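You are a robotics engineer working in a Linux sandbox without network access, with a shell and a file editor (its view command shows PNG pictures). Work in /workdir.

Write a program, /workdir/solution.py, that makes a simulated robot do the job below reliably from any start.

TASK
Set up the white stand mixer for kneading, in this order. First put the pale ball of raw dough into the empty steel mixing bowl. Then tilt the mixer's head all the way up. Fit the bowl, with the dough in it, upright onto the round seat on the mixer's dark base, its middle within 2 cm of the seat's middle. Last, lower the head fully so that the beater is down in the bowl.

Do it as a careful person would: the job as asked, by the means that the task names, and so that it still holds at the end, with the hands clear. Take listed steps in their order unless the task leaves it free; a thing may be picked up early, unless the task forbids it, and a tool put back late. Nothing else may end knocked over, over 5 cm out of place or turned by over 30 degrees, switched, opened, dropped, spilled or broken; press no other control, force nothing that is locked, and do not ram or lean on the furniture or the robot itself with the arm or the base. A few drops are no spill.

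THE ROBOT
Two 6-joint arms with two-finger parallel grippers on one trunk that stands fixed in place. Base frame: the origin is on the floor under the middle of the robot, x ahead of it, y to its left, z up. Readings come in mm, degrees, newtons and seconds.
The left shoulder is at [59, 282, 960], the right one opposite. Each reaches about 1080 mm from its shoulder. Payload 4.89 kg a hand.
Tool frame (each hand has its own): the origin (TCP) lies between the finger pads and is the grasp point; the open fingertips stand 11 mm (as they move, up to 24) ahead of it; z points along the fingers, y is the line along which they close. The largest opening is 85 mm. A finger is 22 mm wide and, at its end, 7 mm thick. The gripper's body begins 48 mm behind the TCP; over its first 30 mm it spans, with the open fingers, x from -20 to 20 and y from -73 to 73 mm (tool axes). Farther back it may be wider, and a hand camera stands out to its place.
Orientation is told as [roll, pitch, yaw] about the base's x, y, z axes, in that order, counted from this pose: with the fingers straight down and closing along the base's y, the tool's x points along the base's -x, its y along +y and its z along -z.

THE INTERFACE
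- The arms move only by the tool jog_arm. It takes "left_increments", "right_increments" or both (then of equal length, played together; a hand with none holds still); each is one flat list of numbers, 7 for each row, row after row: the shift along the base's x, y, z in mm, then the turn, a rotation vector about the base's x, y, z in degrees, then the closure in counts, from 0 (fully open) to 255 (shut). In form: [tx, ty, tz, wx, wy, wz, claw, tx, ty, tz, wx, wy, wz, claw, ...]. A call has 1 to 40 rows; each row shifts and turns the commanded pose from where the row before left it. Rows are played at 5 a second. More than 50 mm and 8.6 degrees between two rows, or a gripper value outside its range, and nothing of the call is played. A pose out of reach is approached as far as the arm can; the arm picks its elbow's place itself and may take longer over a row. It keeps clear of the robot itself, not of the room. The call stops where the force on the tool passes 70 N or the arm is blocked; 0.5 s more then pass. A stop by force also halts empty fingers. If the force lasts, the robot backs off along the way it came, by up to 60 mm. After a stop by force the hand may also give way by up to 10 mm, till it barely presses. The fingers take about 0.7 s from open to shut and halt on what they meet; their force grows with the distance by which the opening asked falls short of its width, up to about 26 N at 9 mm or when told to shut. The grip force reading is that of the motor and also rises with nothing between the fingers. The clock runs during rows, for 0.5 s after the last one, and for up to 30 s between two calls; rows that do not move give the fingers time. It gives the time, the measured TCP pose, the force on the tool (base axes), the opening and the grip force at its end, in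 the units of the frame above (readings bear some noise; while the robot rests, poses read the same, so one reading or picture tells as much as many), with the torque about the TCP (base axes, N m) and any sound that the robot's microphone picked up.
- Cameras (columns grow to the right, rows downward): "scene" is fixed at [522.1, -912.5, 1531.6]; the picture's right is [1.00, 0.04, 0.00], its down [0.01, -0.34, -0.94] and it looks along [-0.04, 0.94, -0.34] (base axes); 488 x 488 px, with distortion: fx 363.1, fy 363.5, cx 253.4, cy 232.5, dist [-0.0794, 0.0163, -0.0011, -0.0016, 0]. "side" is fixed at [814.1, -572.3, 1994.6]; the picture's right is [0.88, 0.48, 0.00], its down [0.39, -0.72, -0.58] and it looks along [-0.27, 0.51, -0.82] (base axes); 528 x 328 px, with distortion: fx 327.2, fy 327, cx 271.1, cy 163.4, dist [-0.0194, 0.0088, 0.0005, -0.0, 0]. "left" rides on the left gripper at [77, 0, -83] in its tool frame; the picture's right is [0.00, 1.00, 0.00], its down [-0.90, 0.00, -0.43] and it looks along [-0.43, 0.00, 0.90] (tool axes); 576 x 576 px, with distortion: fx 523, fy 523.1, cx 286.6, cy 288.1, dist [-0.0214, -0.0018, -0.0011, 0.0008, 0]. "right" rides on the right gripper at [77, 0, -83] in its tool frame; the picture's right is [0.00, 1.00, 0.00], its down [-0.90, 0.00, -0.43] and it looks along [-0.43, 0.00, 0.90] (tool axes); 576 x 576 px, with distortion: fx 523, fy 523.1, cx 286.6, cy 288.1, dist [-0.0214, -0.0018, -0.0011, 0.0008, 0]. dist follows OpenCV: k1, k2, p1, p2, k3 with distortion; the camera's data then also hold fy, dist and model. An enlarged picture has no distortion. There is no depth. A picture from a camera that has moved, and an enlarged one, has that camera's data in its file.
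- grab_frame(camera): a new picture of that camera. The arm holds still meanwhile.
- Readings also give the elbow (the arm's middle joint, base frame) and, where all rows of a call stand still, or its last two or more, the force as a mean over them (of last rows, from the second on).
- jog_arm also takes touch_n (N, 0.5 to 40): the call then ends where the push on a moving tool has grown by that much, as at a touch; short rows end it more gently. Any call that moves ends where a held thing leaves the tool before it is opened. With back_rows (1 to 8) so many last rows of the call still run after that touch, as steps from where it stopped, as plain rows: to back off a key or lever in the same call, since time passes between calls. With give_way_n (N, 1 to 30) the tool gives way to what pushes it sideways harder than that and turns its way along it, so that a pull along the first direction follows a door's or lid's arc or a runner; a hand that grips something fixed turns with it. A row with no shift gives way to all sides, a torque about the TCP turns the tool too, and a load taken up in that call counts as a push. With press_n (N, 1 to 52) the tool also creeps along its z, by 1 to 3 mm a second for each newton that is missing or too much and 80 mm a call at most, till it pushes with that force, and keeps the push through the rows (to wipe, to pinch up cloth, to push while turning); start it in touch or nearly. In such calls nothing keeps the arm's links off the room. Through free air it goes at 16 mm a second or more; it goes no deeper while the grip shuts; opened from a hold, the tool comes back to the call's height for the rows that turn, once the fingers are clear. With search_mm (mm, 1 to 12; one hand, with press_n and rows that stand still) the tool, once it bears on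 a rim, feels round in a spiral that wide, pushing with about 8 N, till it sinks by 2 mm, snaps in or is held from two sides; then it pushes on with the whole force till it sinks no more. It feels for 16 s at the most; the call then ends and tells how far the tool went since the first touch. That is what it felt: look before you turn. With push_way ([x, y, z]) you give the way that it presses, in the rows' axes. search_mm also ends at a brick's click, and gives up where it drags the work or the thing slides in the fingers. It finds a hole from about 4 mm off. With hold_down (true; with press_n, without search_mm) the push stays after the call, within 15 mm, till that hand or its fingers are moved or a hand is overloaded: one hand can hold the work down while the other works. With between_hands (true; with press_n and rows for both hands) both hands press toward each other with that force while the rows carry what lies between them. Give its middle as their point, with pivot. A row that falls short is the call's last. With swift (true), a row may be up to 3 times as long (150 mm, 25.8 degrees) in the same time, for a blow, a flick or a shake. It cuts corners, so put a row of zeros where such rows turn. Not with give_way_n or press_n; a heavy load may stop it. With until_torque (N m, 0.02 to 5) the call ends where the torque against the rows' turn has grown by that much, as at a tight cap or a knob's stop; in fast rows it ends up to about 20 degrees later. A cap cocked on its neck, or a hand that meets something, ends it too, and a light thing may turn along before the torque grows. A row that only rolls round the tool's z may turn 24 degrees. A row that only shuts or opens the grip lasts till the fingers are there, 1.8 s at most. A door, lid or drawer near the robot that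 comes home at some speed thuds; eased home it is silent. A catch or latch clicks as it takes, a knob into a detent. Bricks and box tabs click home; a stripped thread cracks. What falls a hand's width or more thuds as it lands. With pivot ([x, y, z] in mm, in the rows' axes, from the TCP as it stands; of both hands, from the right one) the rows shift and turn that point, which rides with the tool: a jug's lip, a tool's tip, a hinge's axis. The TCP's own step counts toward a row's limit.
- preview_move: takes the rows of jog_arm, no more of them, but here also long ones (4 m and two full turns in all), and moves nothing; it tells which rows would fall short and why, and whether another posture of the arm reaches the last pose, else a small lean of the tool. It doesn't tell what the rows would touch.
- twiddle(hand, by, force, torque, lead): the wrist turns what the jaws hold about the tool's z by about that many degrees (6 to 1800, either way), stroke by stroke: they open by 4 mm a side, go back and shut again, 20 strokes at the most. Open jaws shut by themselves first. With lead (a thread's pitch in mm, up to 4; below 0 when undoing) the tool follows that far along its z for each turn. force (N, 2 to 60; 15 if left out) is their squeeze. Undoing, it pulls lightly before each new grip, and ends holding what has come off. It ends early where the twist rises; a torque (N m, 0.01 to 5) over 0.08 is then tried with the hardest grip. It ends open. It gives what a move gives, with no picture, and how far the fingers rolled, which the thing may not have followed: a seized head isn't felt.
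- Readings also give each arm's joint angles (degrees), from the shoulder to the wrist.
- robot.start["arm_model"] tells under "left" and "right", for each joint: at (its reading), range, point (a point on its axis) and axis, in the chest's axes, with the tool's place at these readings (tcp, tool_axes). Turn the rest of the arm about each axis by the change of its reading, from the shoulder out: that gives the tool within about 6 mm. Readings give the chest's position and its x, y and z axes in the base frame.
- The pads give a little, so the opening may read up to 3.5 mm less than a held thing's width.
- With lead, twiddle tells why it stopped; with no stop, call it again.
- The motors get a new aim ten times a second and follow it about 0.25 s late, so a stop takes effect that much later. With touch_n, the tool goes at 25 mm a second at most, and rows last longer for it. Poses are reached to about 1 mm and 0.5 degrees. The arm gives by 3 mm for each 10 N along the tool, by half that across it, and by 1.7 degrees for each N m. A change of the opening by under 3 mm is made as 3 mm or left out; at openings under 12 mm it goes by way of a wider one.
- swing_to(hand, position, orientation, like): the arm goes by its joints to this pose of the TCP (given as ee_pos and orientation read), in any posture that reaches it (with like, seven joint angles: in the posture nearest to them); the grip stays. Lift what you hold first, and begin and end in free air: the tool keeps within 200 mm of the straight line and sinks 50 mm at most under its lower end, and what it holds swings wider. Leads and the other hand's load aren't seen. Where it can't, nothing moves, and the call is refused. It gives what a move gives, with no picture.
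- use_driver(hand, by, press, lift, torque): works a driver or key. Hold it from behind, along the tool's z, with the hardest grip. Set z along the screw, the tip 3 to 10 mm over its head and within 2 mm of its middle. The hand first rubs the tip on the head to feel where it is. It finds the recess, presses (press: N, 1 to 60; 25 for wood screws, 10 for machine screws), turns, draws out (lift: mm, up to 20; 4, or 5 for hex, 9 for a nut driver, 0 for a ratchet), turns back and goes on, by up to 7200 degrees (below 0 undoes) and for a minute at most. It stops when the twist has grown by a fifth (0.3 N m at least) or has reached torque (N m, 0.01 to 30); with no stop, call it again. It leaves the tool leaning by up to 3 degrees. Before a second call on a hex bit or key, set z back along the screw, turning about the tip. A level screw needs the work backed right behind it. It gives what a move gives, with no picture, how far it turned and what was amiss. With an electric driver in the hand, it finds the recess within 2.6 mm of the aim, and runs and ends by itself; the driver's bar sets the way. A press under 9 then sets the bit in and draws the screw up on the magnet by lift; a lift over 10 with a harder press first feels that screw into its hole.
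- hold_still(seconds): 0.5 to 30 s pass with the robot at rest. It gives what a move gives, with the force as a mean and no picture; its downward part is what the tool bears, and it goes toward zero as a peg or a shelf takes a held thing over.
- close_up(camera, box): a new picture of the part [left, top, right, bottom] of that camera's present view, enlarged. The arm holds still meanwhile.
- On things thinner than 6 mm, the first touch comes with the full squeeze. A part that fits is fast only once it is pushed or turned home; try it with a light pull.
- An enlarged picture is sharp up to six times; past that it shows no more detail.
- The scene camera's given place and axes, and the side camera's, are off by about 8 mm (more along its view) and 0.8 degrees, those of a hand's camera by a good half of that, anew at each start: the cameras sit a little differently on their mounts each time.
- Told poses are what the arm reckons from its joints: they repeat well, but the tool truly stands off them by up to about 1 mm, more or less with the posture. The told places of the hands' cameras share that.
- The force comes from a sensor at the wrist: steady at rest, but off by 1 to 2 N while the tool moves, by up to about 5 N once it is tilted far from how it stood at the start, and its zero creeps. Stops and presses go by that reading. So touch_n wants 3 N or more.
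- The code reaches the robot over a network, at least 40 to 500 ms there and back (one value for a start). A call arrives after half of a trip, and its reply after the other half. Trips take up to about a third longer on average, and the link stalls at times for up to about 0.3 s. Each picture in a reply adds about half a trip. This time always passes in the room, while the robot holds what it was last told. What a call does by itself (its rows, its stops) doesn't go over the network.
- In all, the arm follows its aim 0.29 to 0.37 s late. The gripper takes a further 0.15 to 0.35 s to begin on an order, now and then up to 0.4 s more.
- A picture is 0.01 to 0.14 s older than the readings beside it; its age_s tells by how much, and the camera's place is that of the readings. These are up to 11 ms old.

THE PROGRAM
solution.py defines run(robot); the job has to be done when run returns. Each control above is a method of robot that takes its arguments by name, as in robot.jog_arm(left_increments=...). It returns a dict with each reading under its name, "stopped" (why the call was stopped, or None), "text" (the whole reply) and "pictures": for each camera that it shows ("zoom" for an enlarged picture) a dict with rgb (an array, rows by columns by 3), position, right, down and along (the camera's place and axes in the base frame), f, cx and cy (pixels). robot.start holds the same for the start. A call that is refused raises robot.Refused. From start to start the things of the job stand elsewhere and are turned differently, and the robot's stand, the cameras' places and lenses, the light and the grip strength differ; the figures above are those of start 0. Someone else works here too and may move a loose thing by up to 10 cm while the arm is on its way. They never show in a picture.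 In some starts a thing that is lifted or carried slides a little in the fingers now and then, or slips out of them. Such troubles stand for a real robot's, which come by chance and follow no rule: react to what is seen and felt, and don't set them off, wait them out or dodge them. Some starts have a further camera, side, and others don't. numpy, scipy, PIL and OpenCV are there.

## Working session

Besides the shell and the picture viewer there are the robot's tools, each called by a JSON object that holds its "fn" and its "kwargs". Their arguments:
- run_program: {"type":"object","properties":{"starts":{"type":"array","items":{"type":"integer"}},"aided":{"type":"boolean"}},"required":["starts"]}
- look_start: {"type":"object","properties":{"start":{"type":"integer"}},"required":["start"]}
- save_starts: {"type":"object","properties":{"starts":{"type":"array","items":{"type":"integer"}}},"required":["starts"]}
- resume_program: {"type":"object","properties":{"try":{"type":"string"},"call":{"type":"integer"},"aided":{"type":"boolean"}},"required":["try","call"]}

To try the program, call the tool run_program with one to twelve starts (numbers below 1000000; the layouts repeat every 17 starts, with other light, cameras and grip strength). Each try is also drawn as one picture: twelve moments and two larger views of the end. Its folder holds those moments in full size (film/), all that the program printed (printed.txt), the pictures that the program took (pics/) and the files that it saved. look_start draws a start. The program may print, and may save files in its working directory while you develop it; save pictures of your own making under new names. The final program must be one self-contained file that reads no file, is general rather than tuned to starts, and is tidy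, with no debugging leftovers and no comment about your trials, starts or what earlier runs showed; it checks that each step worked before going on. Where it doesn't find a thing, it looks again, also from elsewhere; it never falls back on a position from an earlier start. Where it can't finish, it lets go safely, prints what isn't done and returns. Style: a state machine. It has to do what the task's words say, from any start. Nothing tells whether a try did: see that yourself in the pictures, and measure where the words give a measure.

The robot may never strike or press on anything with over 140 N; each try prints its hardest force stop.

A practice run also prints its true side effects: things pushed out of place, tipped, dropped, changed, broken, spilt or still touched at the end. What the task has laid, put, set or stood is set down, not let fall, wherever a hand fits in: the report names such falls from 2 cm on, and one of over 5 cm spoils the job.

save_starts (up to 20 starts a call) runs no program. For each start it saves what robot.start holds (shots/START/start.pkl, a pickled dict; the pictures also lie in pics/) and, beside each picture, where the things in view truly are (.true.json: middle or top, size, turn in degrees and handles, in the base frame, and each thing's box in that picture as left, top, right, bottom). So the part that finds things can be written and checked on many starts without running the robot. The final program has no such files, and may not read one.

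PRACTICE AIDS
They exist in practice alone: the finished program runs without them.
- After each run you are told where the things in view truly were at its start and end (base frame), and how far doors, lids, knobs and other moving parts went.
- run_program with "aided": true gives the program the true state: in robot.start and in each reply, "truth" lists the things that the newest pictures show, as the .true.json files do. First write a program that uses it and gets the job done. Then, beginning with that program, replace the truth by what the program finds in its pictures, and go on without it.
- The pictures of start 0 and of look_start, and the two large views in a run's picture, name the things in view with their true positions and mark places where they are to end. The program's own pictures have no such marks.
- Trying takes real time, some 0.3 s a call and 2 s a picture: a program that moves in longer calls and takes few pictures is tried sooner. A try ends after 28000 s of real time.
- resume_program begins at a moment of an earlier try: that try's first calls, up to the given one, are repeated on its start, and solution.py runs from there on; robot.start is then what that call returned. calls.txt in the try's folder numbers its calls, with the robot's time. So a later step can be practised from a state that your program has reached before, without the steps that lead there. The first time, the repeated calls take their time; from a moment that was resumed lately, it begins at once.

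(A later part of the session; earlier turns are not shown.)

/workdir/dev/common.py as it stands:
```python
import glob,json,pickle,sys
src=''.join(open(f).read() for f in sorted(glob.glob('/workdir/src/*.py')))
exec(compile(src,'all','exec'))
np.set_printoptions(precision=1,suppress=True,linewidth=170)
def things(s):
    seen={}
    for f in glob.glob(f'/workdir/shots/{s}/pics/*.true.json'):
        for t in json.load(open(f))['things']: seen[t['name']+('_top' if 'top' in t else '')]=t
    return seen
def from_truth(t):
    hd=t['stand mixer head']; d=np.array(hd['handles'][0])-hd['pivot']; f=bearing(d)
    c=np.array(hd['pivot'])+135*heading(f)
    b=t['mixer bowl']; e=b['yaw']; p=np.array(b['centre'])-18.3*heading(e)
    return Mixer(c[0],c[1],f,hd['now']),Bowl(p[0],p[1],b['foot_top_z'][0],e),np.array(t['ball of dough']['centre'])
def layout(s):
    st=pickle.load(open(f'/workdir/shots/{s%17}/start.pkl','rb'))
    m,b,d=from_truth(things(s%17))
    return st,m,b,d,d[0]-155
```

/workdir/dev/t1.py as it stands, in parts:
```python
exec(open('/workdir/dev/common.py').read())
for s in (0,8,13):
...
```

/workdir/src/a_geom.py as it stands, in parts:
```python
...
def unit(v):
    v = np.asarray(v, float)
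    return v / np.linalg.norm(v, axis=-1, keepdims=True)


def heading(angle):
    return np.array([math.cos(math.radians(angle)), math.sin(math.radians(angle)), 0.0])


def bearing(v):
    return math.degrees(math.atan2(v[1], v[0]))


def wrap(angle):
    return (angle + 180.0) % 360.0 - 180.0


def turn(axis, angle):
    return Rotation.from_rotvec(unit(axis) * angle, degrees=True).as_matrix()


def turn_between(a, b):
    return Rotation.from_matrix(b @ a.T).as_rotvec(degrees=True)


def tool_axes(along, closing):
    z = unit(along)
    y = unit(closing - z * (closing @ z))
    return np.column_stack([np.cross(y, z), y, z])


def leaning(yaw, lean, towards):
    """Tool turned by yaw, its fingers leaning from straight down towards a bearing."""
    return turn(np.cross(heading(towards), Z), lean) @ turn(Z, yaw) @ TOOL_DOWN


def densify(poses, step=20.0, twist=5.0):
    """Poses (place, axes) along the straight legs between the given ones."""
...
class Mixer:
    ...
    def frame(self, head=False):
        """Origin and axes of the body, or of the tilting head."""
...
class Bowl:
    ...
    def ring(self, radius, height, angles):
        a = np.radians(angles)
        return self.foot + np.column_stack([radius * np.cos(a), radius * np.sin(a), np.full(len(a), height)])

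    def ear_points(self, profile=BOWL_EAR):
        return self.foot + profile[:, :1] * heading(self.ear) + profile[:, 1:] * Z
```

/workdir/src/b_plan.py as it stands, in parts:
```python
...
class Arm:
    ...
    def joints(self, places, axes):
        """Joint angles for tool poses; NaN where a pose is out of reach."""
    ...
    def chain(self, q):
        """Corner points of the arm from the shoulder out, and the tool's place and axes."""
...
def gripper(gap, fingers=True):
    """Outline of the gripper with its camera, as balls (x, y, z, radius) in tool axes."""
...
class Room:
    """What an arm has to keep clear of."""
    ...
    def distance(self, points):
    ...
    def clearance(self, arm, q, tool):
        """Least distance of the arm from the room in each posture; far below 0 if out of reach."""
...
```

```bash
cd /workdir; cat > src/c_ways.py <<'E'

# ---------------------------------------------------------------- choosing grips and ways

GAP_BAR, GAP_RIM, GAP_DOUGH = 50.0, 42.0, 50.0
DOUGH_HELD = np.array([(-42, 0, 24, 33), (0, 0, 22, 38), (42, 0, 24, 33)], float)
RIM_DEPTH = 24.0
WALL_SLOPE = 3.0


def postures(arm, poses):
    return arm.joints(np.array([p for p, _ in poses]), np.array([a for _, a in poses]))


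def way_clearance(arm, room, poses, tool):
    """Least clearance along straight legs; a jump of a joint counts as out of reach."""
    q = postures(arm, densify(poses))
    gap = room.clearance(arm, q, tool).min()
    return gap if len(q) < 2 or np.nanmax(np.abs(np.diff(q, axis=0)), initial=0) < 25 else -100.0


def backed(pose, distance):
    return pose[0] - distance * pose[1][:, 2], pose[1]


def raised(pose, height):
    return pose[0] + height * Z, pose[1]


def free_way(arm, room, start, goal, tool, margin=30.0):
    """Poses that lead through free air from start to goal, or None."""
    ends = postures(arm, [start, goal])
    if np.isnan(ends[0]).any():
        ends[0] = postures(arm, [(start[0] - 10 * Z, start[1])])[0]
    if np.isnan(ends).any() or arm.slack(ends)[1] < 0:
        return None
    ends[0] = np.clip(ends[0], arm.limits[:, 0] + 0.01, arm.limits[:, 1] - 0.01)
    at_ends = room.clearance(arm, ends, tool)

    def clear(q):
        need = np.full(len(q), margin)
        for end, gap in zip(ends, at_ends):
            need = np.minimum(need, gap - 2 + np.abs(q - end).max(1))
        return (room.clearance(arm, q, tool) >= need).all()

    def line(a, b):
        return np.linspace(a, b, 2 + int((np.abs(b - a) / [1.5, 1.5, 1.5, 3, 3, 6]).max()))

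    straight = postures(arm, densify([start, goal]))
    if np.abs(np.diff(straight, axis=0)).max() < 15 and clear(straight):
        return [start, goal]
    corners = search_joints(arm, ends, lambda a, b: clear(line(a, b)))
    if corners is None:
        return None
    _, places, axes = arm.chain(np.vstack([line(a, b)[1:] for a, b in zip(corners, corners[1:])]))
    return [start, *zip(places[:-1], axes[:-1]), goal]


def search_joints(arm, ends, linked):
    """Postures between two ends, joined by clear lines: two trees grown until they meet."""
    rng = np.random.default_rng(0)
    low = np.maximum(ends.min(0) - [30, 45, 30, 40, 30, 20], arm.limits[:, 0])
    high = np.minimum(ends.max(0) + [30, 10, 30, 40, 30, 20], arm.limits[:, 1])
    trees = [[[ends[0]]], [[ends[1]]]]
    path = list(ends) if linked(*ends) else None

    def nearest(tree, q):
        return min(tree, key=lambda branch: np.abs((branch[-1] - q) * [2, 2, 2, 1, 1, 0.3]).sum())

    for count in range(800):
        if path is not None:
            break
        grown, other = trees[count % 2], trees[1 - count % 2]
        aim = rng.uniform(low, high)
        branch = nearest(grown, aim)
        q = branch[-1] + (aim - branch[-1]) * min(1.0, 30 / np.abs(aim - branch[-1]).max())
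        if linked(branch[-1], q):
            grown.append(branch + [q])
            meeting = nearest(other, q)
            if linked(q, meeting[-1]):
                path = (grown[-1] + meeting[::-1])[::-1 if count % 2 else 1]
    if path is None:
        return None
    short, at = [path[0]], 0
    while at < len(path) - 1:
        at = next(k for k in range(len(path) - 1, at, -1) if k == at + 1 or linked(path[at], path[k]))
        short.append(path[at])
    return short


def camera_pose(place, target, spin):
    """Tool pose that puts the hand's camera at a place, aimed at a target and spun about its view."""
    along = unit(target - place)
    right = turn(along, spin) @ unit(Y - along * along[1])
    mount = np.column_stack([Y, [-0.9025, 0, -0.4308], [-0.4308, 0, 0.9025]])
    axes = np.column_stack([right, np.cross(along, right), along]) @ mount.T
    return place - axes @ [77, 0, -83], axes


def dough_entry(bowl, axes):
    """Places of the tool above the bowl, at its rim, and where the dough meets its bottom."""
    aside = axes[..., 2] * [1, 1, 0]
    return [bowl.foot + height * Z + shift * aside for height, shift in ((230, 0), (150, 0), (72, 32))]


def plan_dough_entry(arm, room, bowl):
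    """Tool axes for reaching into the bowl, best first, with their clearances."""
    options = [(yaw, lean, towards) for yaw in range(-180, 180, 15) for lean in (6, 12, 18, 24, 30, 36)
               for towards in range(-90, 91, 15)]
    axes = np.array([leaning(*option) for option in options])
    gaps = np.full(len(axes), 14.0)
    places = dough_entry(bowl, axes)
    room = replace(room, bowl=bowl)
    for place in (*places, (places[1] + places[2]) / 2):
        q = arm.joints(place, axes)
        gaps = np.minimum(gaps, room.clearance(arm, q, gripper(GAP_DOUGH)))
        gaps[arm.slack(q) < 5] = -100
    order = np.argsort(0.1 * np.array(options)[:, 1] - gaps)
    return axes[order], gaps[order]


def plan_dough_grips(arm, room, dough):
    """Poses for pinching the dough from above, upright ones first."""
    options = [(yaw, 0, 0) for yaw in range(-180, 180, 15)]
    options += [(yaw, lean, towards) for lean in (15, 30, 45) for yaw in range(-180, 180, 30)
                for towards in range(-90, 91, 30)]
    axes = np.array([leaning(*option) for option in options])
    good = np.ones(len(axes), bool)
    for back in (5, 60, 130):
        q = arm.joints(dough + 3 * Z - back * axes[:, :, 2], axes)
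        good &= (room.clearance(arm, q, gripper(85, fingers=back > 50)) > 14) & (arm.slack(q) > 8)
    return [(dough + 3 * Z, a) for a in axes[good]]


def plan_dough_carry(arm, room, start, end):
    """A way for the held dough, as low and as well above the counter as the mixer allows."""
    tool = np.vstack([gripper(25), DOUGH_HELD])
    side = math.copysign(1, end[0][1] - start[0][1])
    halfway = Rotation.from_rotvec(turn_between(start[1], end[1]) / 2, degrees=True).as_matrix() @ start[1]
    middle = start[0] + (end[0] - start[0]) * 0.45
    middle[2] = start[0][2]
    ways = [(0.0, [start, (middle, halfway), (end[0] - side * 150 * Y, end[1]), end]), (40.0, [start, end])]
    for inset, height, lean, yaw in itertools.product((90, 60, 35, 15, -30, -90), (110, 220, 430),
                                                      (15, 35, 55), (-90, 90, -135, 135)):
        axes = leaning(yaw, lean, 0)
        before, after = (np.array([room.edge + inset, room.mixer.y + side * d, TOP + height]) for d in (-170, 70))
        over = np.array([after[0], after[1] + side * 50, max(after[2], end[0][2])])
        cost = (100 + 0.3 * height + lean + 4 * max(0, 60 - inset)
                + 0.5 * np.linalg.norm(turn_between(start[1], axes))
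                + 0.5 * np.linalg.norm(turn_between(axes, end[1])))
        ways.append((cost, [start, (before, axes), (after, axes), (over, axes), end]))
    for _, way in sorted(ways, key=lambda option: option[0]):
        if room.clearance(arm, postures(arm, way), tool).min() > 10 and way_clearance(arm, room, way, tool) > 10:
            return way
    return None


@dataclass(frozen=True)
class BarGrip:
    """A hold on the head's grip bar, with the tool's pitch against the head when down and when up."""
    hand: str
    flip: int
    skew: float
    pitch_down: float
    pitch_up: float

    def pose(self, mixer):
        pitch = self.pitch_down + (self.pitch_up - self.pitch_down) * mixer.tilt / HEAD_UP
        axes = (mixer.frame(head=True)[1] @ turn(-Y, pitch) @ turn(Z, self.skew)
                @ tool_axes(-X, self.flip * Z))
        return mixer.place(GRIP_BAR, head=True) - 6 * axes[:, 2], axes


def plan_bar_grips(arms, room):
    """Holds with which an arm can follow the head's whole arc, best first."""
    ranked = []
    for hand, arm in arms.items():
        grips = [BarGrip(hand, *option) for option in itertools.product(
            (1, -1), (0, 20, -20, 35, -35, 45, -45, 55, -55), (25, 10, -5, -20), (0, -15, -25, -35))]
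        gaps, slacks = np.full(len(grips), 30.0), np.full(len(grips), 20.0)
        for tilt, back in ((0, 0), (0, 90), (12, 0), (25, 0), (38, 0), (HEAD_UP + 2, 0), (HEAD_UP, 90)):
            mixer = replace(room.mixer, tilt=tilt)
            q = postures(arm, [backed(grip.pose(mixer), back) for grip in grips])
            outline = gripper(GAP_BAR, fingers=False)
            gaps = np.minimum(gaps, replace(room, mixer=mixer).clearance(arm, q, outline))
            slacks = np.minimum(slacks, arm.slack(q))
        ranked += [(min(gap, 16) + slack - 0.3 * abs(grip.skew) - 0.1 * abs(grip.pitch_down - 15)
                    - 0.1 * abs(grip.pitch_up + 15), gap, grip)
                   for gap, slack, grip in zip(gaps, slacks, grips) if gap > 3 and slack > 2]
    return [grip for _, _, grip in sorted(ranked, key=lambda option: -option[0])]


@dataclass(frozen=True)
class RimGrip:
    """A pinch on the bowl's rim, so far round from its ear, the tool leaning along the rim."""
    hand: str
    flip: int
    around: float
    lean: float

    def pose(self, bowl):
        out = heading(bowl.ear + self.around)
        axes = turn(np.cross(Z, out), WALL_SLOPE) @ turn(out, self.lean) @ tool_axes(-Z, self.flip * out)
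        return bowl.foot + (RIM_RADIUS - 1) * out + (RIM_HEIGHT - RIM_DEPTH) * Z, axes


def bowl_stations(corners):
    """Places of the bowl along straight legs, its ear turning evenly on each."""
    out = [corners[0]]
    for a, b in zip(corners, corners[1:]):
        a, b = (np.array([c.x, c.y, c.z, c.ear]) for c in (a, b))
        count = max(1, math.ceil(np.linalg.norm((b - a)[:3]) / 20), math.ceil(abs(b[3] - a[3]) / 5))
        out += [Bowl(*row) for row in np.linspace(a, b, count + 1)[1:]]
    return out


def bowl_clearance(room, bowl):
    angles = np.arange(0, 360, 10)
    outline = np.vstack([bowl.ring(RIM_RADIUS, RIM_HEIGHT, angles), bowl.ring(88, 65, angles), bowl.ear_points()])
    return replace(room, bowl=None).distance(outline).min()


def bowl_ways(room, bowl, goal):
    """Clear ways for the bowl, lifted, to just above its goal."""
    height = max(bowl.z, goal.z) + 22
    first, last = replace(bowl, z=height), replace(goal, z=height)
    if np.hypot(bowl.x - goal.x, bowl.y - goal.y) < 60:
        options = [[first, last]]
    else:
        toward = bearing(bowl.foot - goal.foot)
        options = []
        for swerve, reach in itertools.product((0, 25, -25, 50, -50, 75, -75), (110, 190)):
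            x, y, _ = goal.foot + reach * heading(toward + swerve)
            options.append([first, replace(last, x=x, y=y), last])
    for corners in options:
        stations = bowl_stations(corners)
        least = min(bowl_clearance(room, end) for end in (first, last)) - 2
        far = np.array([min(np.linalg.norm(s.foot - end.foot) for end in (first, last)) for s in stations])
        if all(bowl_clearance(room, s) > min(20, least + 0.1 * d) and s.x > room.edge + 40
               for s, d in zip(stations, far)):
            yield stations


def plan_bowl_move(arms, room, bowl, spot, suits=lambda goal: True):
    """A rim grip and the bowl's stations for setting it down at a spot, or None."""
    ranked = []
    for hand, arm in arms.items():
        grips = [RimGrip(hand, *option) for option in itertools.product(
            (1, -1), range(45, 316, 15), (0, 15, -15, 30, -30, 45, -45))]

        def rate(grips, at):
            gaps, slacks = np.full(len(grips), 25.0), np.full(len(grips), 15.0)
            for back, lift in ((0, 0), (0, 25), (65, 0)):
                q = postures(arm, [raised(backed(grip.pose(at), back), lift) for grip in grips])
                gaps = np.minimum(gaps, replace(room, bowl=None).clearance(arm, q, gripper(GAP_RIM)))
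                slacks = np.minimum(slacks, arm.slack(q))
            return np.where((gaps > 8) & (slacks > 4), gaps + slacks, -1.0)

        grips = [grip for grip in grips if tool_spares_bowl(grip, bowl)]
        picks = rate(grips, bowl)
        grips, picks = [g for g, pick in zip(grips, picks) if pick > 0], picks[picks > 0]
        for twist in range(-150, 151, 15):
            goal = Bowl(*spot, bowl.ear + twist)
            if grips and suits(goal):
                ranked += [(min(pick, put) - 0.35 * abs(grip.lean) - 0.06 * abs(twist), grip, goal)
                           for grip, pick, put in zip(grips, picks, rate(grips, goal)) if put > 0]
    ways = {}
    for _, grip, goal in sorted(ranked, key=lambda option: -option[0])[:80]:
        if goal not in ways:
            ways[goal] = list(itertools.islice(bowl_ways(room, bowl, goal), 4))
        for stations in ways[goal]:
            poses = [grip.pose(station) for station in stations]
            if way_clearance(arms[grip.hand], replace(room, bowl=None), poses, gripper(8)) > 8:
                return grip, stations
    return None


def tool_spares_bowl(grip, bowl):
    """Whether the gripper's body and camera stay above the rim in this grip."""
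    place, axes = grip.pose(bowl)
    body = gripper(GAP_RIM)[:4]
    return ((place + body[:, :3] @ axes.T)[:, 2] - body[:, 3]).min() > bowl.z + RIM_HEIGHT - 5


def ear_clears_column(mixer, bowl):
    return abs(wrap(bowl.ear - mixer.facing)) < 125

E
cat >> dev/common.py <<'E'
def kettle_boxes(d):
    x,y=d[0]+138,d[1]+838
    return (((x-92,y-92,900),(x+92,y+92,1165)),((x-18,y-142,960),(x+18,y,1130)))
E
cat > dev/t2.py <<'E'
exec(open('/workdir/dev/common.py').read())
import time
for s in range(17):
    st,m,b,d,edge=layout(s); arms={h:Arm(st,h) for h in HANDS}; room=Room(edge,m,b,kettle_boxes(d))
    print('==',s,round(m.x),round(m.y),round(m.facing),'bowl',round(b.x),round(b.y))
    t=time.time(); a=arms['right']
    A,g=plan_dough_entry(a,room,b); G=plan_dough_grips(a,room,d)
    end=(dough_entry(b,A[0])[0],A[0]); G.sort(key=lambda p:np.abs(postures(a,[p])-postures(a,[end]))[0,5]+5*math.degrees(math.acos(-p[1][2,2])))
    w=plan_dough_carry(a,room,raised(G[0],80),end)
    print('  entry gap %.0f z'%g[0],A[0][:,2],'x',A[0][:,0],len(G),'way',w and [p.round().tolist() for p,_ in w[1:-1]],'%.1fs'%(time.time()-t)); t=time.time()
    B=plan_bar_grips(arms,room); print('  ',len(B),B[:1],'%.1fs'%(time.time()-t)); t=time.time()
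    up=replace(m,tilt=50); r=plan_bowl_move(arms,replace(room,mixer=up),b,m.place(SEAT+[3,0,0]),lambda g:ear_clears_column(m,g))
    print('  ',r and (r[0],len(r[1]),r[1][-1].ear),'%.1fs'%(time.time()-t))
E
python3 dev/t2.py 2>&1 | sed 's/\.0,/,/g; s/np.float64//g; s/hand=//; s/pitch_//g'
```

```text
== 0 704 -106 -178 bowl 616 219
  entry gap 12 z [ 0.3  0.  -1. ] x [ 0.7 -0.7  0.2] 165 way [[615, -276, 1340.0], [615, -36, 1340.0], [615, 14, 1340.0]] 0.5s
   295 [BarGrip('right', flip=1, skew=0, down=10, up=-15)] 0.5s
   (RimGrip('left', flip=1, around=120, lean=-15), 19, (-60.0)) 1.1s
== 1 949 -190 -92 bowl 625 58
  entry gap 14 z [ 0.2  0.1 -1. ] x [ 0.9 -0.3  0.2] 199 way [[655, -221, 1012.0], [625, -92, 1140.0]] 0.7s
   60 [BarGrip('right', flip=1, skew=-45, down=25, up=-25)] 0.4s
   (RimGrip('right', flip=1, around=195, lean=30), 30, (0.0)) 1.0s
== 2 913 -201 90 bowl 678 161
  entry gap 14 z [ 0.2  0.1 -1. ] x [0.9 0.2 0.2] 196 way [[679, -120, 1012.0], [678, 11, 1140.0]] 0.5s
   0 [] 0.4s
   (RimGrip('right', flip=-1, around=165, lean=-30), 21, (0.0)) 1.0s
== 3 939 -179 96 bowl 758 143
  entry gap 10 z [ 0.2  0.4 -0.9] x [-0.5  0.8  0.2] 198 way [[715, -156, 1012.0], [758, -7, 1140.0]] 0.4s
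   0 [] 0.4s
   (RimGrip('right', flip=-1, around=225, lean=15), 17, (0.0)) 0.6s
== 4 726 -92 165 bowl 670 195
  entry gap 2 z [ 0.6 -0.2 -0.8] x [ 0.2 -0.9  0.3] 176 way [[615, -262, 1340.0], [615, -22, 1340.0], [615, 28, 1340.0]] 0.5s
   312 [BarGrip('left', flip=1, skew=0, down=10, up=-15)] 0.5s
   (RimGrip('left', flip=1, around=45, lean=15), 16, (45.0)) 1.0s
== 5 916 -117 88 bowl 631 76
  entry gap 14 z [ 0.1 -0.1 -1. ] x [ 1.  -0.2  0.2] 199 way [[658, -213, 1012.0], [631, -74, 1140.0]] 0.8s
   0 [] 0.6s
   (RimGrip('right', flip=-1, around=165, lean=-30), 18, (0.0)) 1.0s
== 6 891 -67 159 bowl 642 235
  entry gap 12 z [ 0.3  0.1 -1. ] x [0.5 0.9 0.2] 191 way [[615, -237, 1020.0], [615, 3, 1020.0], [615, 53, 1140.0]] 0.4s
   108 [BarGrip('right', flip=1, skew=20, down=10, up=-35)] 0.5s
   (RimGrip('left', flip=1, around=135, lean=30), 18, (45.0)) 1.0s
== 7 815 -75 -168 bowl 697 235
  entry gap 10 z [ 0.4  0.2 -0.9] x [-0.   1.   0.2] 166 way [[635, -245, 1020.0], [635, -5, 1020.0], [635, 45, 1140.0]] 0.3s
   262 [BarGrip('right', flip=1, skew=0, down=10, up=-15)] 0.5s
   (RimGrip('left', flip=1, around=105, lean=-15), 19, (-45.0)) 0.9s
== 8 958 20 98 bowl 626 204
  entry gap 14 z [ 0.   0.2 -1. ] x [-0.   1.   0.2] 196 way [[656, -101, 1012.0], [626, 54, 1140.0]] 0.5s
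   0 [] 0.4s
   (RimGrip('left', flip=1, around=225, lean=30), 19, (0.0)) 0.9s
== 9 817 -201 154 bowl 743 125
  entry gap 10 z [ 0.4 -0.1 -0.9] x [0.7 0.7 0.2] 184 way [[585, -371, 1020.0], [585, -131, 1020.0], [585, -81, 1140.0]] 0.5s
   156 [BarGrip('right', flip=1, skew=0, down=25, up=-15)] 0.5s
   (RimGrip('left', flip=1, around=165, lean=30), 17, (30.0)) 1.1s
== 10 937 -112 -177 bowl 626 170
  entry gap 14 z [ 0.1  0.2 -1. ] x [0.3 0.9 0.2] 198 way [[656, -144, 1012.0], [626, 20, 1140.0]] 0.5s
   62 [BarGrip('right', flip=1, skew=0, down=10, up=-35)] 0.4s
   (RimGrip('right', flip=-1, around=195, lean=-30), 21, (-60.0)) 0.9s
== 11 741 -60 -165 bowl 661 234
  entry gap 10 z [ 0.4  0.1 -0.9] x [0.2 1.  0.2] 166 way [[585, -230, 1020.0], [585, 10, 1020.0], [585, 60, 1140.0]] 0.4s
   300 [BarGrip('right', flip=1, skew=0, down=10, up=-15)] 0.6s
   (RimGrip('left', flip=1, around=165, lean=30), 18, (-45.0)) 0.9s
== 12 982 -97 177 bowl 729 161
  entry gap 12 z [ 0.3  0.2 -1. ] x [0.2 0.9 0.2] 196 way [[729, -148, 1012.0], [729, 11, 1140.0]] 0.5s
   2 [BarGrip('right', flip=1, skew=20, down=25, up=-35)] 0.5s
   (RimGrip('right', flip=1, around=285, lean=30), 19, (-60.0)) 0.9s
== 13 923 -277 -101 bowl 704 111
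  entry gap 14 z [ 0.2  0.  -1. ] x [ 0.8 -0.5  0.2] 199 way [[691, -198, 1012.0], [704, -39, 1140.0]] 0.5s
   77 [BarGrip('right', flip=1, skew=-45, down=25, up=-15)] 0.4s
   (RimGrip('right', flip=1, around=135, lean=-15), 36, (0.0)) 0.8s
== 14 683 -62 -180 bowl 633 223
  entry gap 2 z [ 0.6 -0.2 -0.8] x [ 0.2 -0.9  0.3] 167 way [[585, -232, 1340.0], [585, 8, 1340.0], [585, 58, 1340.0]] 0.5s
   330 [BarGrip('right', flip=1, skew=0, down=10, up=-15)] 0.6s
   (RimGrip('left', flip=1, around=165, lean=30), 19, (-60.0)) 0.9s
== 15 937 -174 178 bowl 812 83
  entry gap 10 z [ 0.4  0.1 -0.9] x [0.2 1.  0.2] 181 way [[665, -344, 1020.0], [665, -104, 1020.0], [665, -54, 1140.0]] 0.4s
   98 [BarGrip('right', flip=1, skew=0, down=10, up=-35)] 0.5s
   (RimGrip('right', flip=-1, around=195, lean=-30), 19, (-60.0)) 0.8s
== 16 770 -104 176 bowl 755 153
  entry gap -5 z [ 0.6 -0.2 -0.8] x [ 0.5 -0.7  0.5] 178 way [[615, -274, 1340.0], [615, -34, 1340.0], [615, 16, 1340.0]] 0.5s
   308 [BarGrip('right', flip=1, skew=0, down=10, up=-15)] 0.6s
   (RimGrip('left', flip=1, around=105, lean=-15), 19, (-60.0)) 0.6s
```

```bash
cd /workdir; python3 - <<'E'
s=open('src/c_ways.py').read()
s=s.replace('''    """A hold on the head's grip bar, with the tool's pitch against the head when down and when up."""''','''    """A hold on the head's grip bar: on its middle, or from the side on its corner.

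    The round bar may roll in the fingers, so the tool's pitch against the head can differ down and up.
    """''')
s=s.replace('''        return mixer.place(GRIP_BAR, head=True) - 6 * axes[:, 2], axes
''','''        spot = GRIP_BAR + ([-2, math.copysign(32, self.skew), 0] if abs(self.skew) > 55 else 0)
        return mixer.place(spot, head=True) - 6 * axes[:, 2], axes
''')
s=s.replace('''        grips = [BarGrip(hand, *option) for option in itertools.product(
            (1, -1), (0, 20, -20, 35, -35, 45, -45, 55, -55), (25, 10, -5, -20), (0, -15, -25, -35))]
''','''        options = [*itertools.product((1, -1), (0, 20, -20, 35, -35, 45, -45), (25, 10), (0, -15, -25, -35, -45)),
                   *itertools.product((1, -1), (65, -65, 78, -78, 90, -90), (0,), (0,))]
        grips = [BarGrip(hand, *option) for option in options]
''')
s=s.replace("0.3 * abs(grip.skew)","0.3 * min(abs(grip.skew), 40)")
open('src/c_ways.py','w').write(s)
E
cat > dev/t3.py <<'E'
exec(open('/workdir/dev/common.py').read())
for s in range(17):
    st,m,b,d,edge=layout(s); arms={h:Arm(st,h) for h in HANDS}; room=Room(edge,m,b,kettle_boxes(d))
    B=plan_bar_grips(arms,room); print(s,round(m.facing),len(B),[tuple(vars(x).values()) for x in B[:3]])
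E
python3 dev/t3.py
```

```text
0 -178 177 [('right', 1, 0, 10, -15), ('right', -1, 0, 10, -15), ('right', 1, 0, 25, -15)]
1 -92 22 [('right', 1, -65, 0, 0), ('right', 1, -78, 0, 0), ('right', -1, -65, 0, 0)]
2 90 4 [('right', 1, 90, 0, 0), ('right', -1, 90, 0, 0), ('right', 1, 78, 0, 0)]
3 96 4 [('right', 1, 78, 0, 0), ('right', -1, 78, 0, 0), ('right', -1, 90, 0, 0)]
4 165 162 [('left', 1, 0, 10, -15), ('left', -1, 0, 10, -15), ('left', 1, 0, 25, -15)]
5 88 0 []
6 159 64 [('right', 1, 20, 10, -35), ('right', -1, 20, 10, -35), ('right', 1, 20, 25, -35)]
7 -168 150 [('right', 1, 0, 10, -15), ('right', -1, 0, 10, -15), ('right', 1, 0, 25, -15)]
8 98 0 []
9 154 88 [('right', 1, 0, 25, -15), ('right', -1, 0, 25, -15), ('right', 1, 0, 25, -25)]
10 -177 48 [('right', 1, 0, 10, -35), ('right', -1, 0, 10, -35), ('right', 1, 0, 25, -35)]
11 -165 174 [('right', 1, 0, 10, -15), ('right', -1, 0, 10, -15), ('right', 1, 0, 25, -15)]
12 177 10 [('right', 1, 20, 10, -45), ('right', -1, 20, 10, -45), ('right', 1, 20, 25, -45)]
13 -101 31 [('right', 1, -45, 25, -15), ('right', -1, -45, 25, -15), ('right', 1, -45, 25, -25)]
14 -180 174 [('right', 1, 0, 10, -15), ('right', -1, 0, 10, -15), ('left', 1, 0, 25, -15)]
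15 178 60 [('right', 1, 0, 10, -35), ('right', -1, 0, 10, -35), ('right', 1, 0, 25, -35)]
16 176 154 [('right', 1, 0, 10, -15), ('right', -1, 0, 10, -15), ('right', 1, 0, 25, -15)]
```

```bash
cd /workdir; cat > dev/t4.py <<'E'
exec(open('/workdir/dev/common.py').read())
for s in (5,8,2):
    st,m,b,d,edge=layout(s); arms={h:Arm(st,h) for h in HANDS}; room=Room(edge,m,b,kettle_boxes(d))
    for h in HANDS:
      for sk in (65,78,90,105,120):
        g=BarGrip(h,1,sk,0,0); o=[]
        for tilt,back in ((0, 0), (0, 90), (25, 0), (52, 0), (50, 90)):
            mm=replace(m,tilt=tilt); q=postures(arms[h],[backed(g.pose(mm),back)])
            o.append('%4.0f/%4.0f el%3.0f'%(replace(room,mixer=mm).clearance(arms[h],q,gripper(50,False))[0],arms[h].slack(q)[0],q[0,2]))
        print(s,h,sk,' | '.join(o))
E
python3 dev/t4.py
```

```text
5 left 65  -32/  57 el 71 |  -11/  59 el 91 |   21/  42 el 56 | -190/ -90 elnan |   99/  23 el 37
5 left 78  -10/  56 el 70 |  -29/  60 el 90 |   17/  40 el 54 | -190/ -90 elnan |   90/  28 el 42
5 left 90  -12/  52 el 66 |  -23/  57 el 84 |    9/  34 el 48 | -190/ -90 elnan |   83/  24 el 38
5 left 105  -26/  40 el 54 |  -20/  35 el 70 |   -2/  16 el 30 | -190/ -90 elnan | -190/ -90 elnan
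5 left 120  -12/  20 el 34 |  -12/  16 el 47 | -190/ -90 elnan | -190/ -90 elnan | -190/ -90 elnan
5 right 65 -190/ -90 elnan | -190/ -90 elnan | -190/ -90 elnan |   21/  13 el 27 |   99/  19 el 38
5 right 78  -12/  13 el 27 |  -29/  26 el 47 |   17/  19 el 33 |   17/  28 el 43 |   90/  29 el 58
5 right 90  -12/  31 el 45 |  -23/  42 el 65 |    9/  31 el 45 |    9/  33 el 52 |   83/  35 el 70
5 right 105  -26/  42 el 56 |  -20/  63 el 77 |   -2/  40 el 54 |   -2/  35 el 56 |   76/  38 el 78
5 right 120  -12/  46 el 60 |   41/  63 el 82 |  -12/  41 el 55 |  -12/  34 el 54 |   63/  36 el 78
8 left 65  -12/  64 el 79 |  -27/  57 el 97 |   21/  49 el 63 | -107/  -7 el  7 |   99/  30 el 44
8 left 78  -10/  63 el 77 |   -9/  57 el 95 |   17/  48 el 62 | -101/  -1 el 13 |   90/  34 el 48
8 left 90  -15/  57 el 72 |  -31/  54 el 88 |    9/  42 el 56 | -190/ -90 elnan |   83/  30 el 44
8 left 105  -12/  37 el 61 |  -11/  32 el 74 |   -2/  25 el 39 | -190/ -90 elnan |   76/   5 el 19
8 left 120  -12/  19 el 43 |   -0/  13 el 53 | -190/ -90 elnan | -190/ -90 elnan | -190/ -90 elnan
8 right 65 -190/ -90 elnan | -190/ -90 elnan | -190/ -90 elnan | -190/ -90 elnan | -190/ -90 elnan
8 right 78 -190/ -90 elnan |  -12/   8 el 22 | -190/ -90 elnan | -190/ -90 elnan |   90/  23 el 37
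8 right 90 -190/ -90 elnan |  -31/  33 el 47 | -190/ -90 elnan |    9/   2 el 16 |   83/  35 el 51
8 right 105  -12/  13 el 27 |   16/  46 el 60 |   -2/   6 el 20 |   -2/   9 el 23 |   76/  37 el 58
8 right 120  -12/  17 el 31 |   63/  49 el 63 |  -12/   4 el 18 | -105/  -5 el  9 |   63/  34 el 55
2 left 65  -32/  50 el 64 |  -23/  62 el 85 |   21/  29 el 43 | -190/ -90 elnan | -190/ -90 elnan
2 left 78   -8/  46 el 60 |  -10/  63 el 80 |   17/  24 el 38 | -190/ -90 elnan | -190/ -90 elnan
2 left 90  -12/  38 el 52 |  -12/  46 el 71 |    9/  10 el 24 | -190/ -90 elnan | -190/ -90 elnan
2 left 105   -2/  19 el 33 |   35/  25 el 51 | -190/ -90 elnan | -190/ -90 elnan | -190/ -90 elnan
2 left 120 -190/ -90 elnan | -190/ -90 elnan | -190/ -90 elnan | -190/ -90 elnan | -190/ -90 elnan
2 right 65  -32/  24 el 40 |  -23/  18 el 52 |   21/  30 el 44 |   21/  25 el 46 |   99/  25 el 56
2 right 78    8/  40 el 56 |   36/  35 el 71 |   17/  42 el 56 |   17/  30 el 57 |   90/  32 el 71
2 right 90    9/  51 el 65 |   83/  53 el 82 |    9/  49 el 63 |    9/  33 el 63 |   83/  35 el 81
2 right 105   -2/  58 el 72 |   76/  59 el 91 |   -2/  54 el 68 |   -2/  33 el 66 |   76/  35 el 86
2 right 120  -12/  58 el 72 |   63/  56 el 92 |  -12/  52 el 66 |  -12/  29 el 62 |   63/  30 el 83
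```

```bash
cd /workdir; python3 - <<'E'
s=open('src/c_ways.py').read()
a=s.index('@dataclass(frozen=True)\nclass BarGrip'); b=s.index('@dataclass(frozen=True)\nclass RimGrip')
s=s[:a]+'''@dataclass(frozen=True)
class BarGrip:
    """A hold on the head's grip bar: on its middle, or, skewed far, from the side on its corner.

    The round bar may roll in the fingers, so the tool's pitch against the head can differ down and up.
    """
    hand: str
    flip: int
    skew: float
    pitch_down: float
    pitch_up: float

    @property
    def on_corner(self):
        return abs(self.skew) > 60

    def pose(self, mixer):
        pitch = turn(-Y, self.pitch_down + (self.pitch_up - self.pitch_down) * mixer.tilt / HEAD_UP)
        skew = turn(Z, self.skew)
        axes = (mixer.frame(head=True)[1] @ (skew @ pitch if self.on_corner else pitch @ skew)
                @ tool_axes(-X, self.flip * Z))
        spot = GRIP_BAR + self.on_corner * math.copysign(32, self.skew) * Y
        return mixer.place(spot, head=True) - 6 * axes[:, 2], axes


def plan_bar_grips(arms, room):
    """Holds with which an arm can follow the head's whole arc, best first."""
    options = [*itertools.product((1, -1), (0, 20, -20, 35, -35, 45, -45, 55, -55), (35, 25, 10),
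                                  (0, -15, -25, -35, -45)),
               *itertools.product((1, -1), (65, -65, 78, -78, 90, -90, 100, -100), (0, 10, 18), (10, 0, -10, -18))]
    ranked = []
    for hand, arm in arms.items():
        grips = [BarGrip(hand, *option) for option in options]
        gaps, slacks = np.full(len(grips), 30.0), np.full(len(grips), 20.0)
        for tilt, back in ((0, 0), (0, 90), (12, 0), (25, 0), (38, 0), (HEAD_UP + 2, 0), (HEAD_UP, 90)):
            mixer = replace(room.mixer, tilt=tilt)
            q = postures(arm, [backed(grip.pose(mixer), back) for grip in grips])
            outline = gripper(GAP_BAR, fingers=False)
            gaps = np.minimum(gaps, replace(room, mixer=mixer).clearance(arm, q, outline))
            slacks = np.minimum(slacks, arm.slack(q))
        for gap, slack, grip in zip(gaps, slacks, grips):
            if grip.on_corner:
                awkward = 14 + 0.3 * (abs(grip.pitch_down) + abs(grip.pitch_up))
            else:
                awkward = 0.3 * abs(grip.skew) + 0.1 * abs(grip.pitch_down - 15) + 0.15 * abs(grip.pitch_up + 15)
            if gap > 3 and slack > 2:
                ranked.append((min(gap, 16) + slack - awkward, grip))
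    return [grip for _, grip in sorted(ranked, key=lambda option: -option[0])]


'''+s[b:]
open('src/c_ways.py','w').write(s)
E
python3 dev/t3.py | sed -n '2,4p;6p;9p;13,14p'
```

```text
1 -92 134 [('right', 1, -65, 0, 0), ('right', 1, -78, 0, 0), ('right', -1, -65, 0, 0)]
2 90 76 [('right', 1, 78, 10, 0), ('right', -1, 78, 10, 0), ('right', 1, 65, 10, 0)]
3 96 76 [('right', 1, 78, 0, 0), ('right', -1, 78, 0, 0), ('right', 1, 65, 10, 0)]
5 88 42 [('right', 1, 78, 10, 0), ('right', -1, 78, 10, 0), ('right', -1, 78, 18, 0)]
8 98 28 [('left', 1, 65, 10, -18), ('left', -1, 65, 10, -18), ('left', 1, 78, 10, -18)]
12 177 16 [('right', 1, 20, 10, -45), ('right', -1, 20, 10, -45), ('right', 1, 20, 25, -35)]
13 -101 150 [('right', 1, -65, 0, 0), ('right', 1, -78, 0, 0), ('right', -1, -65, 0, 0)]
```

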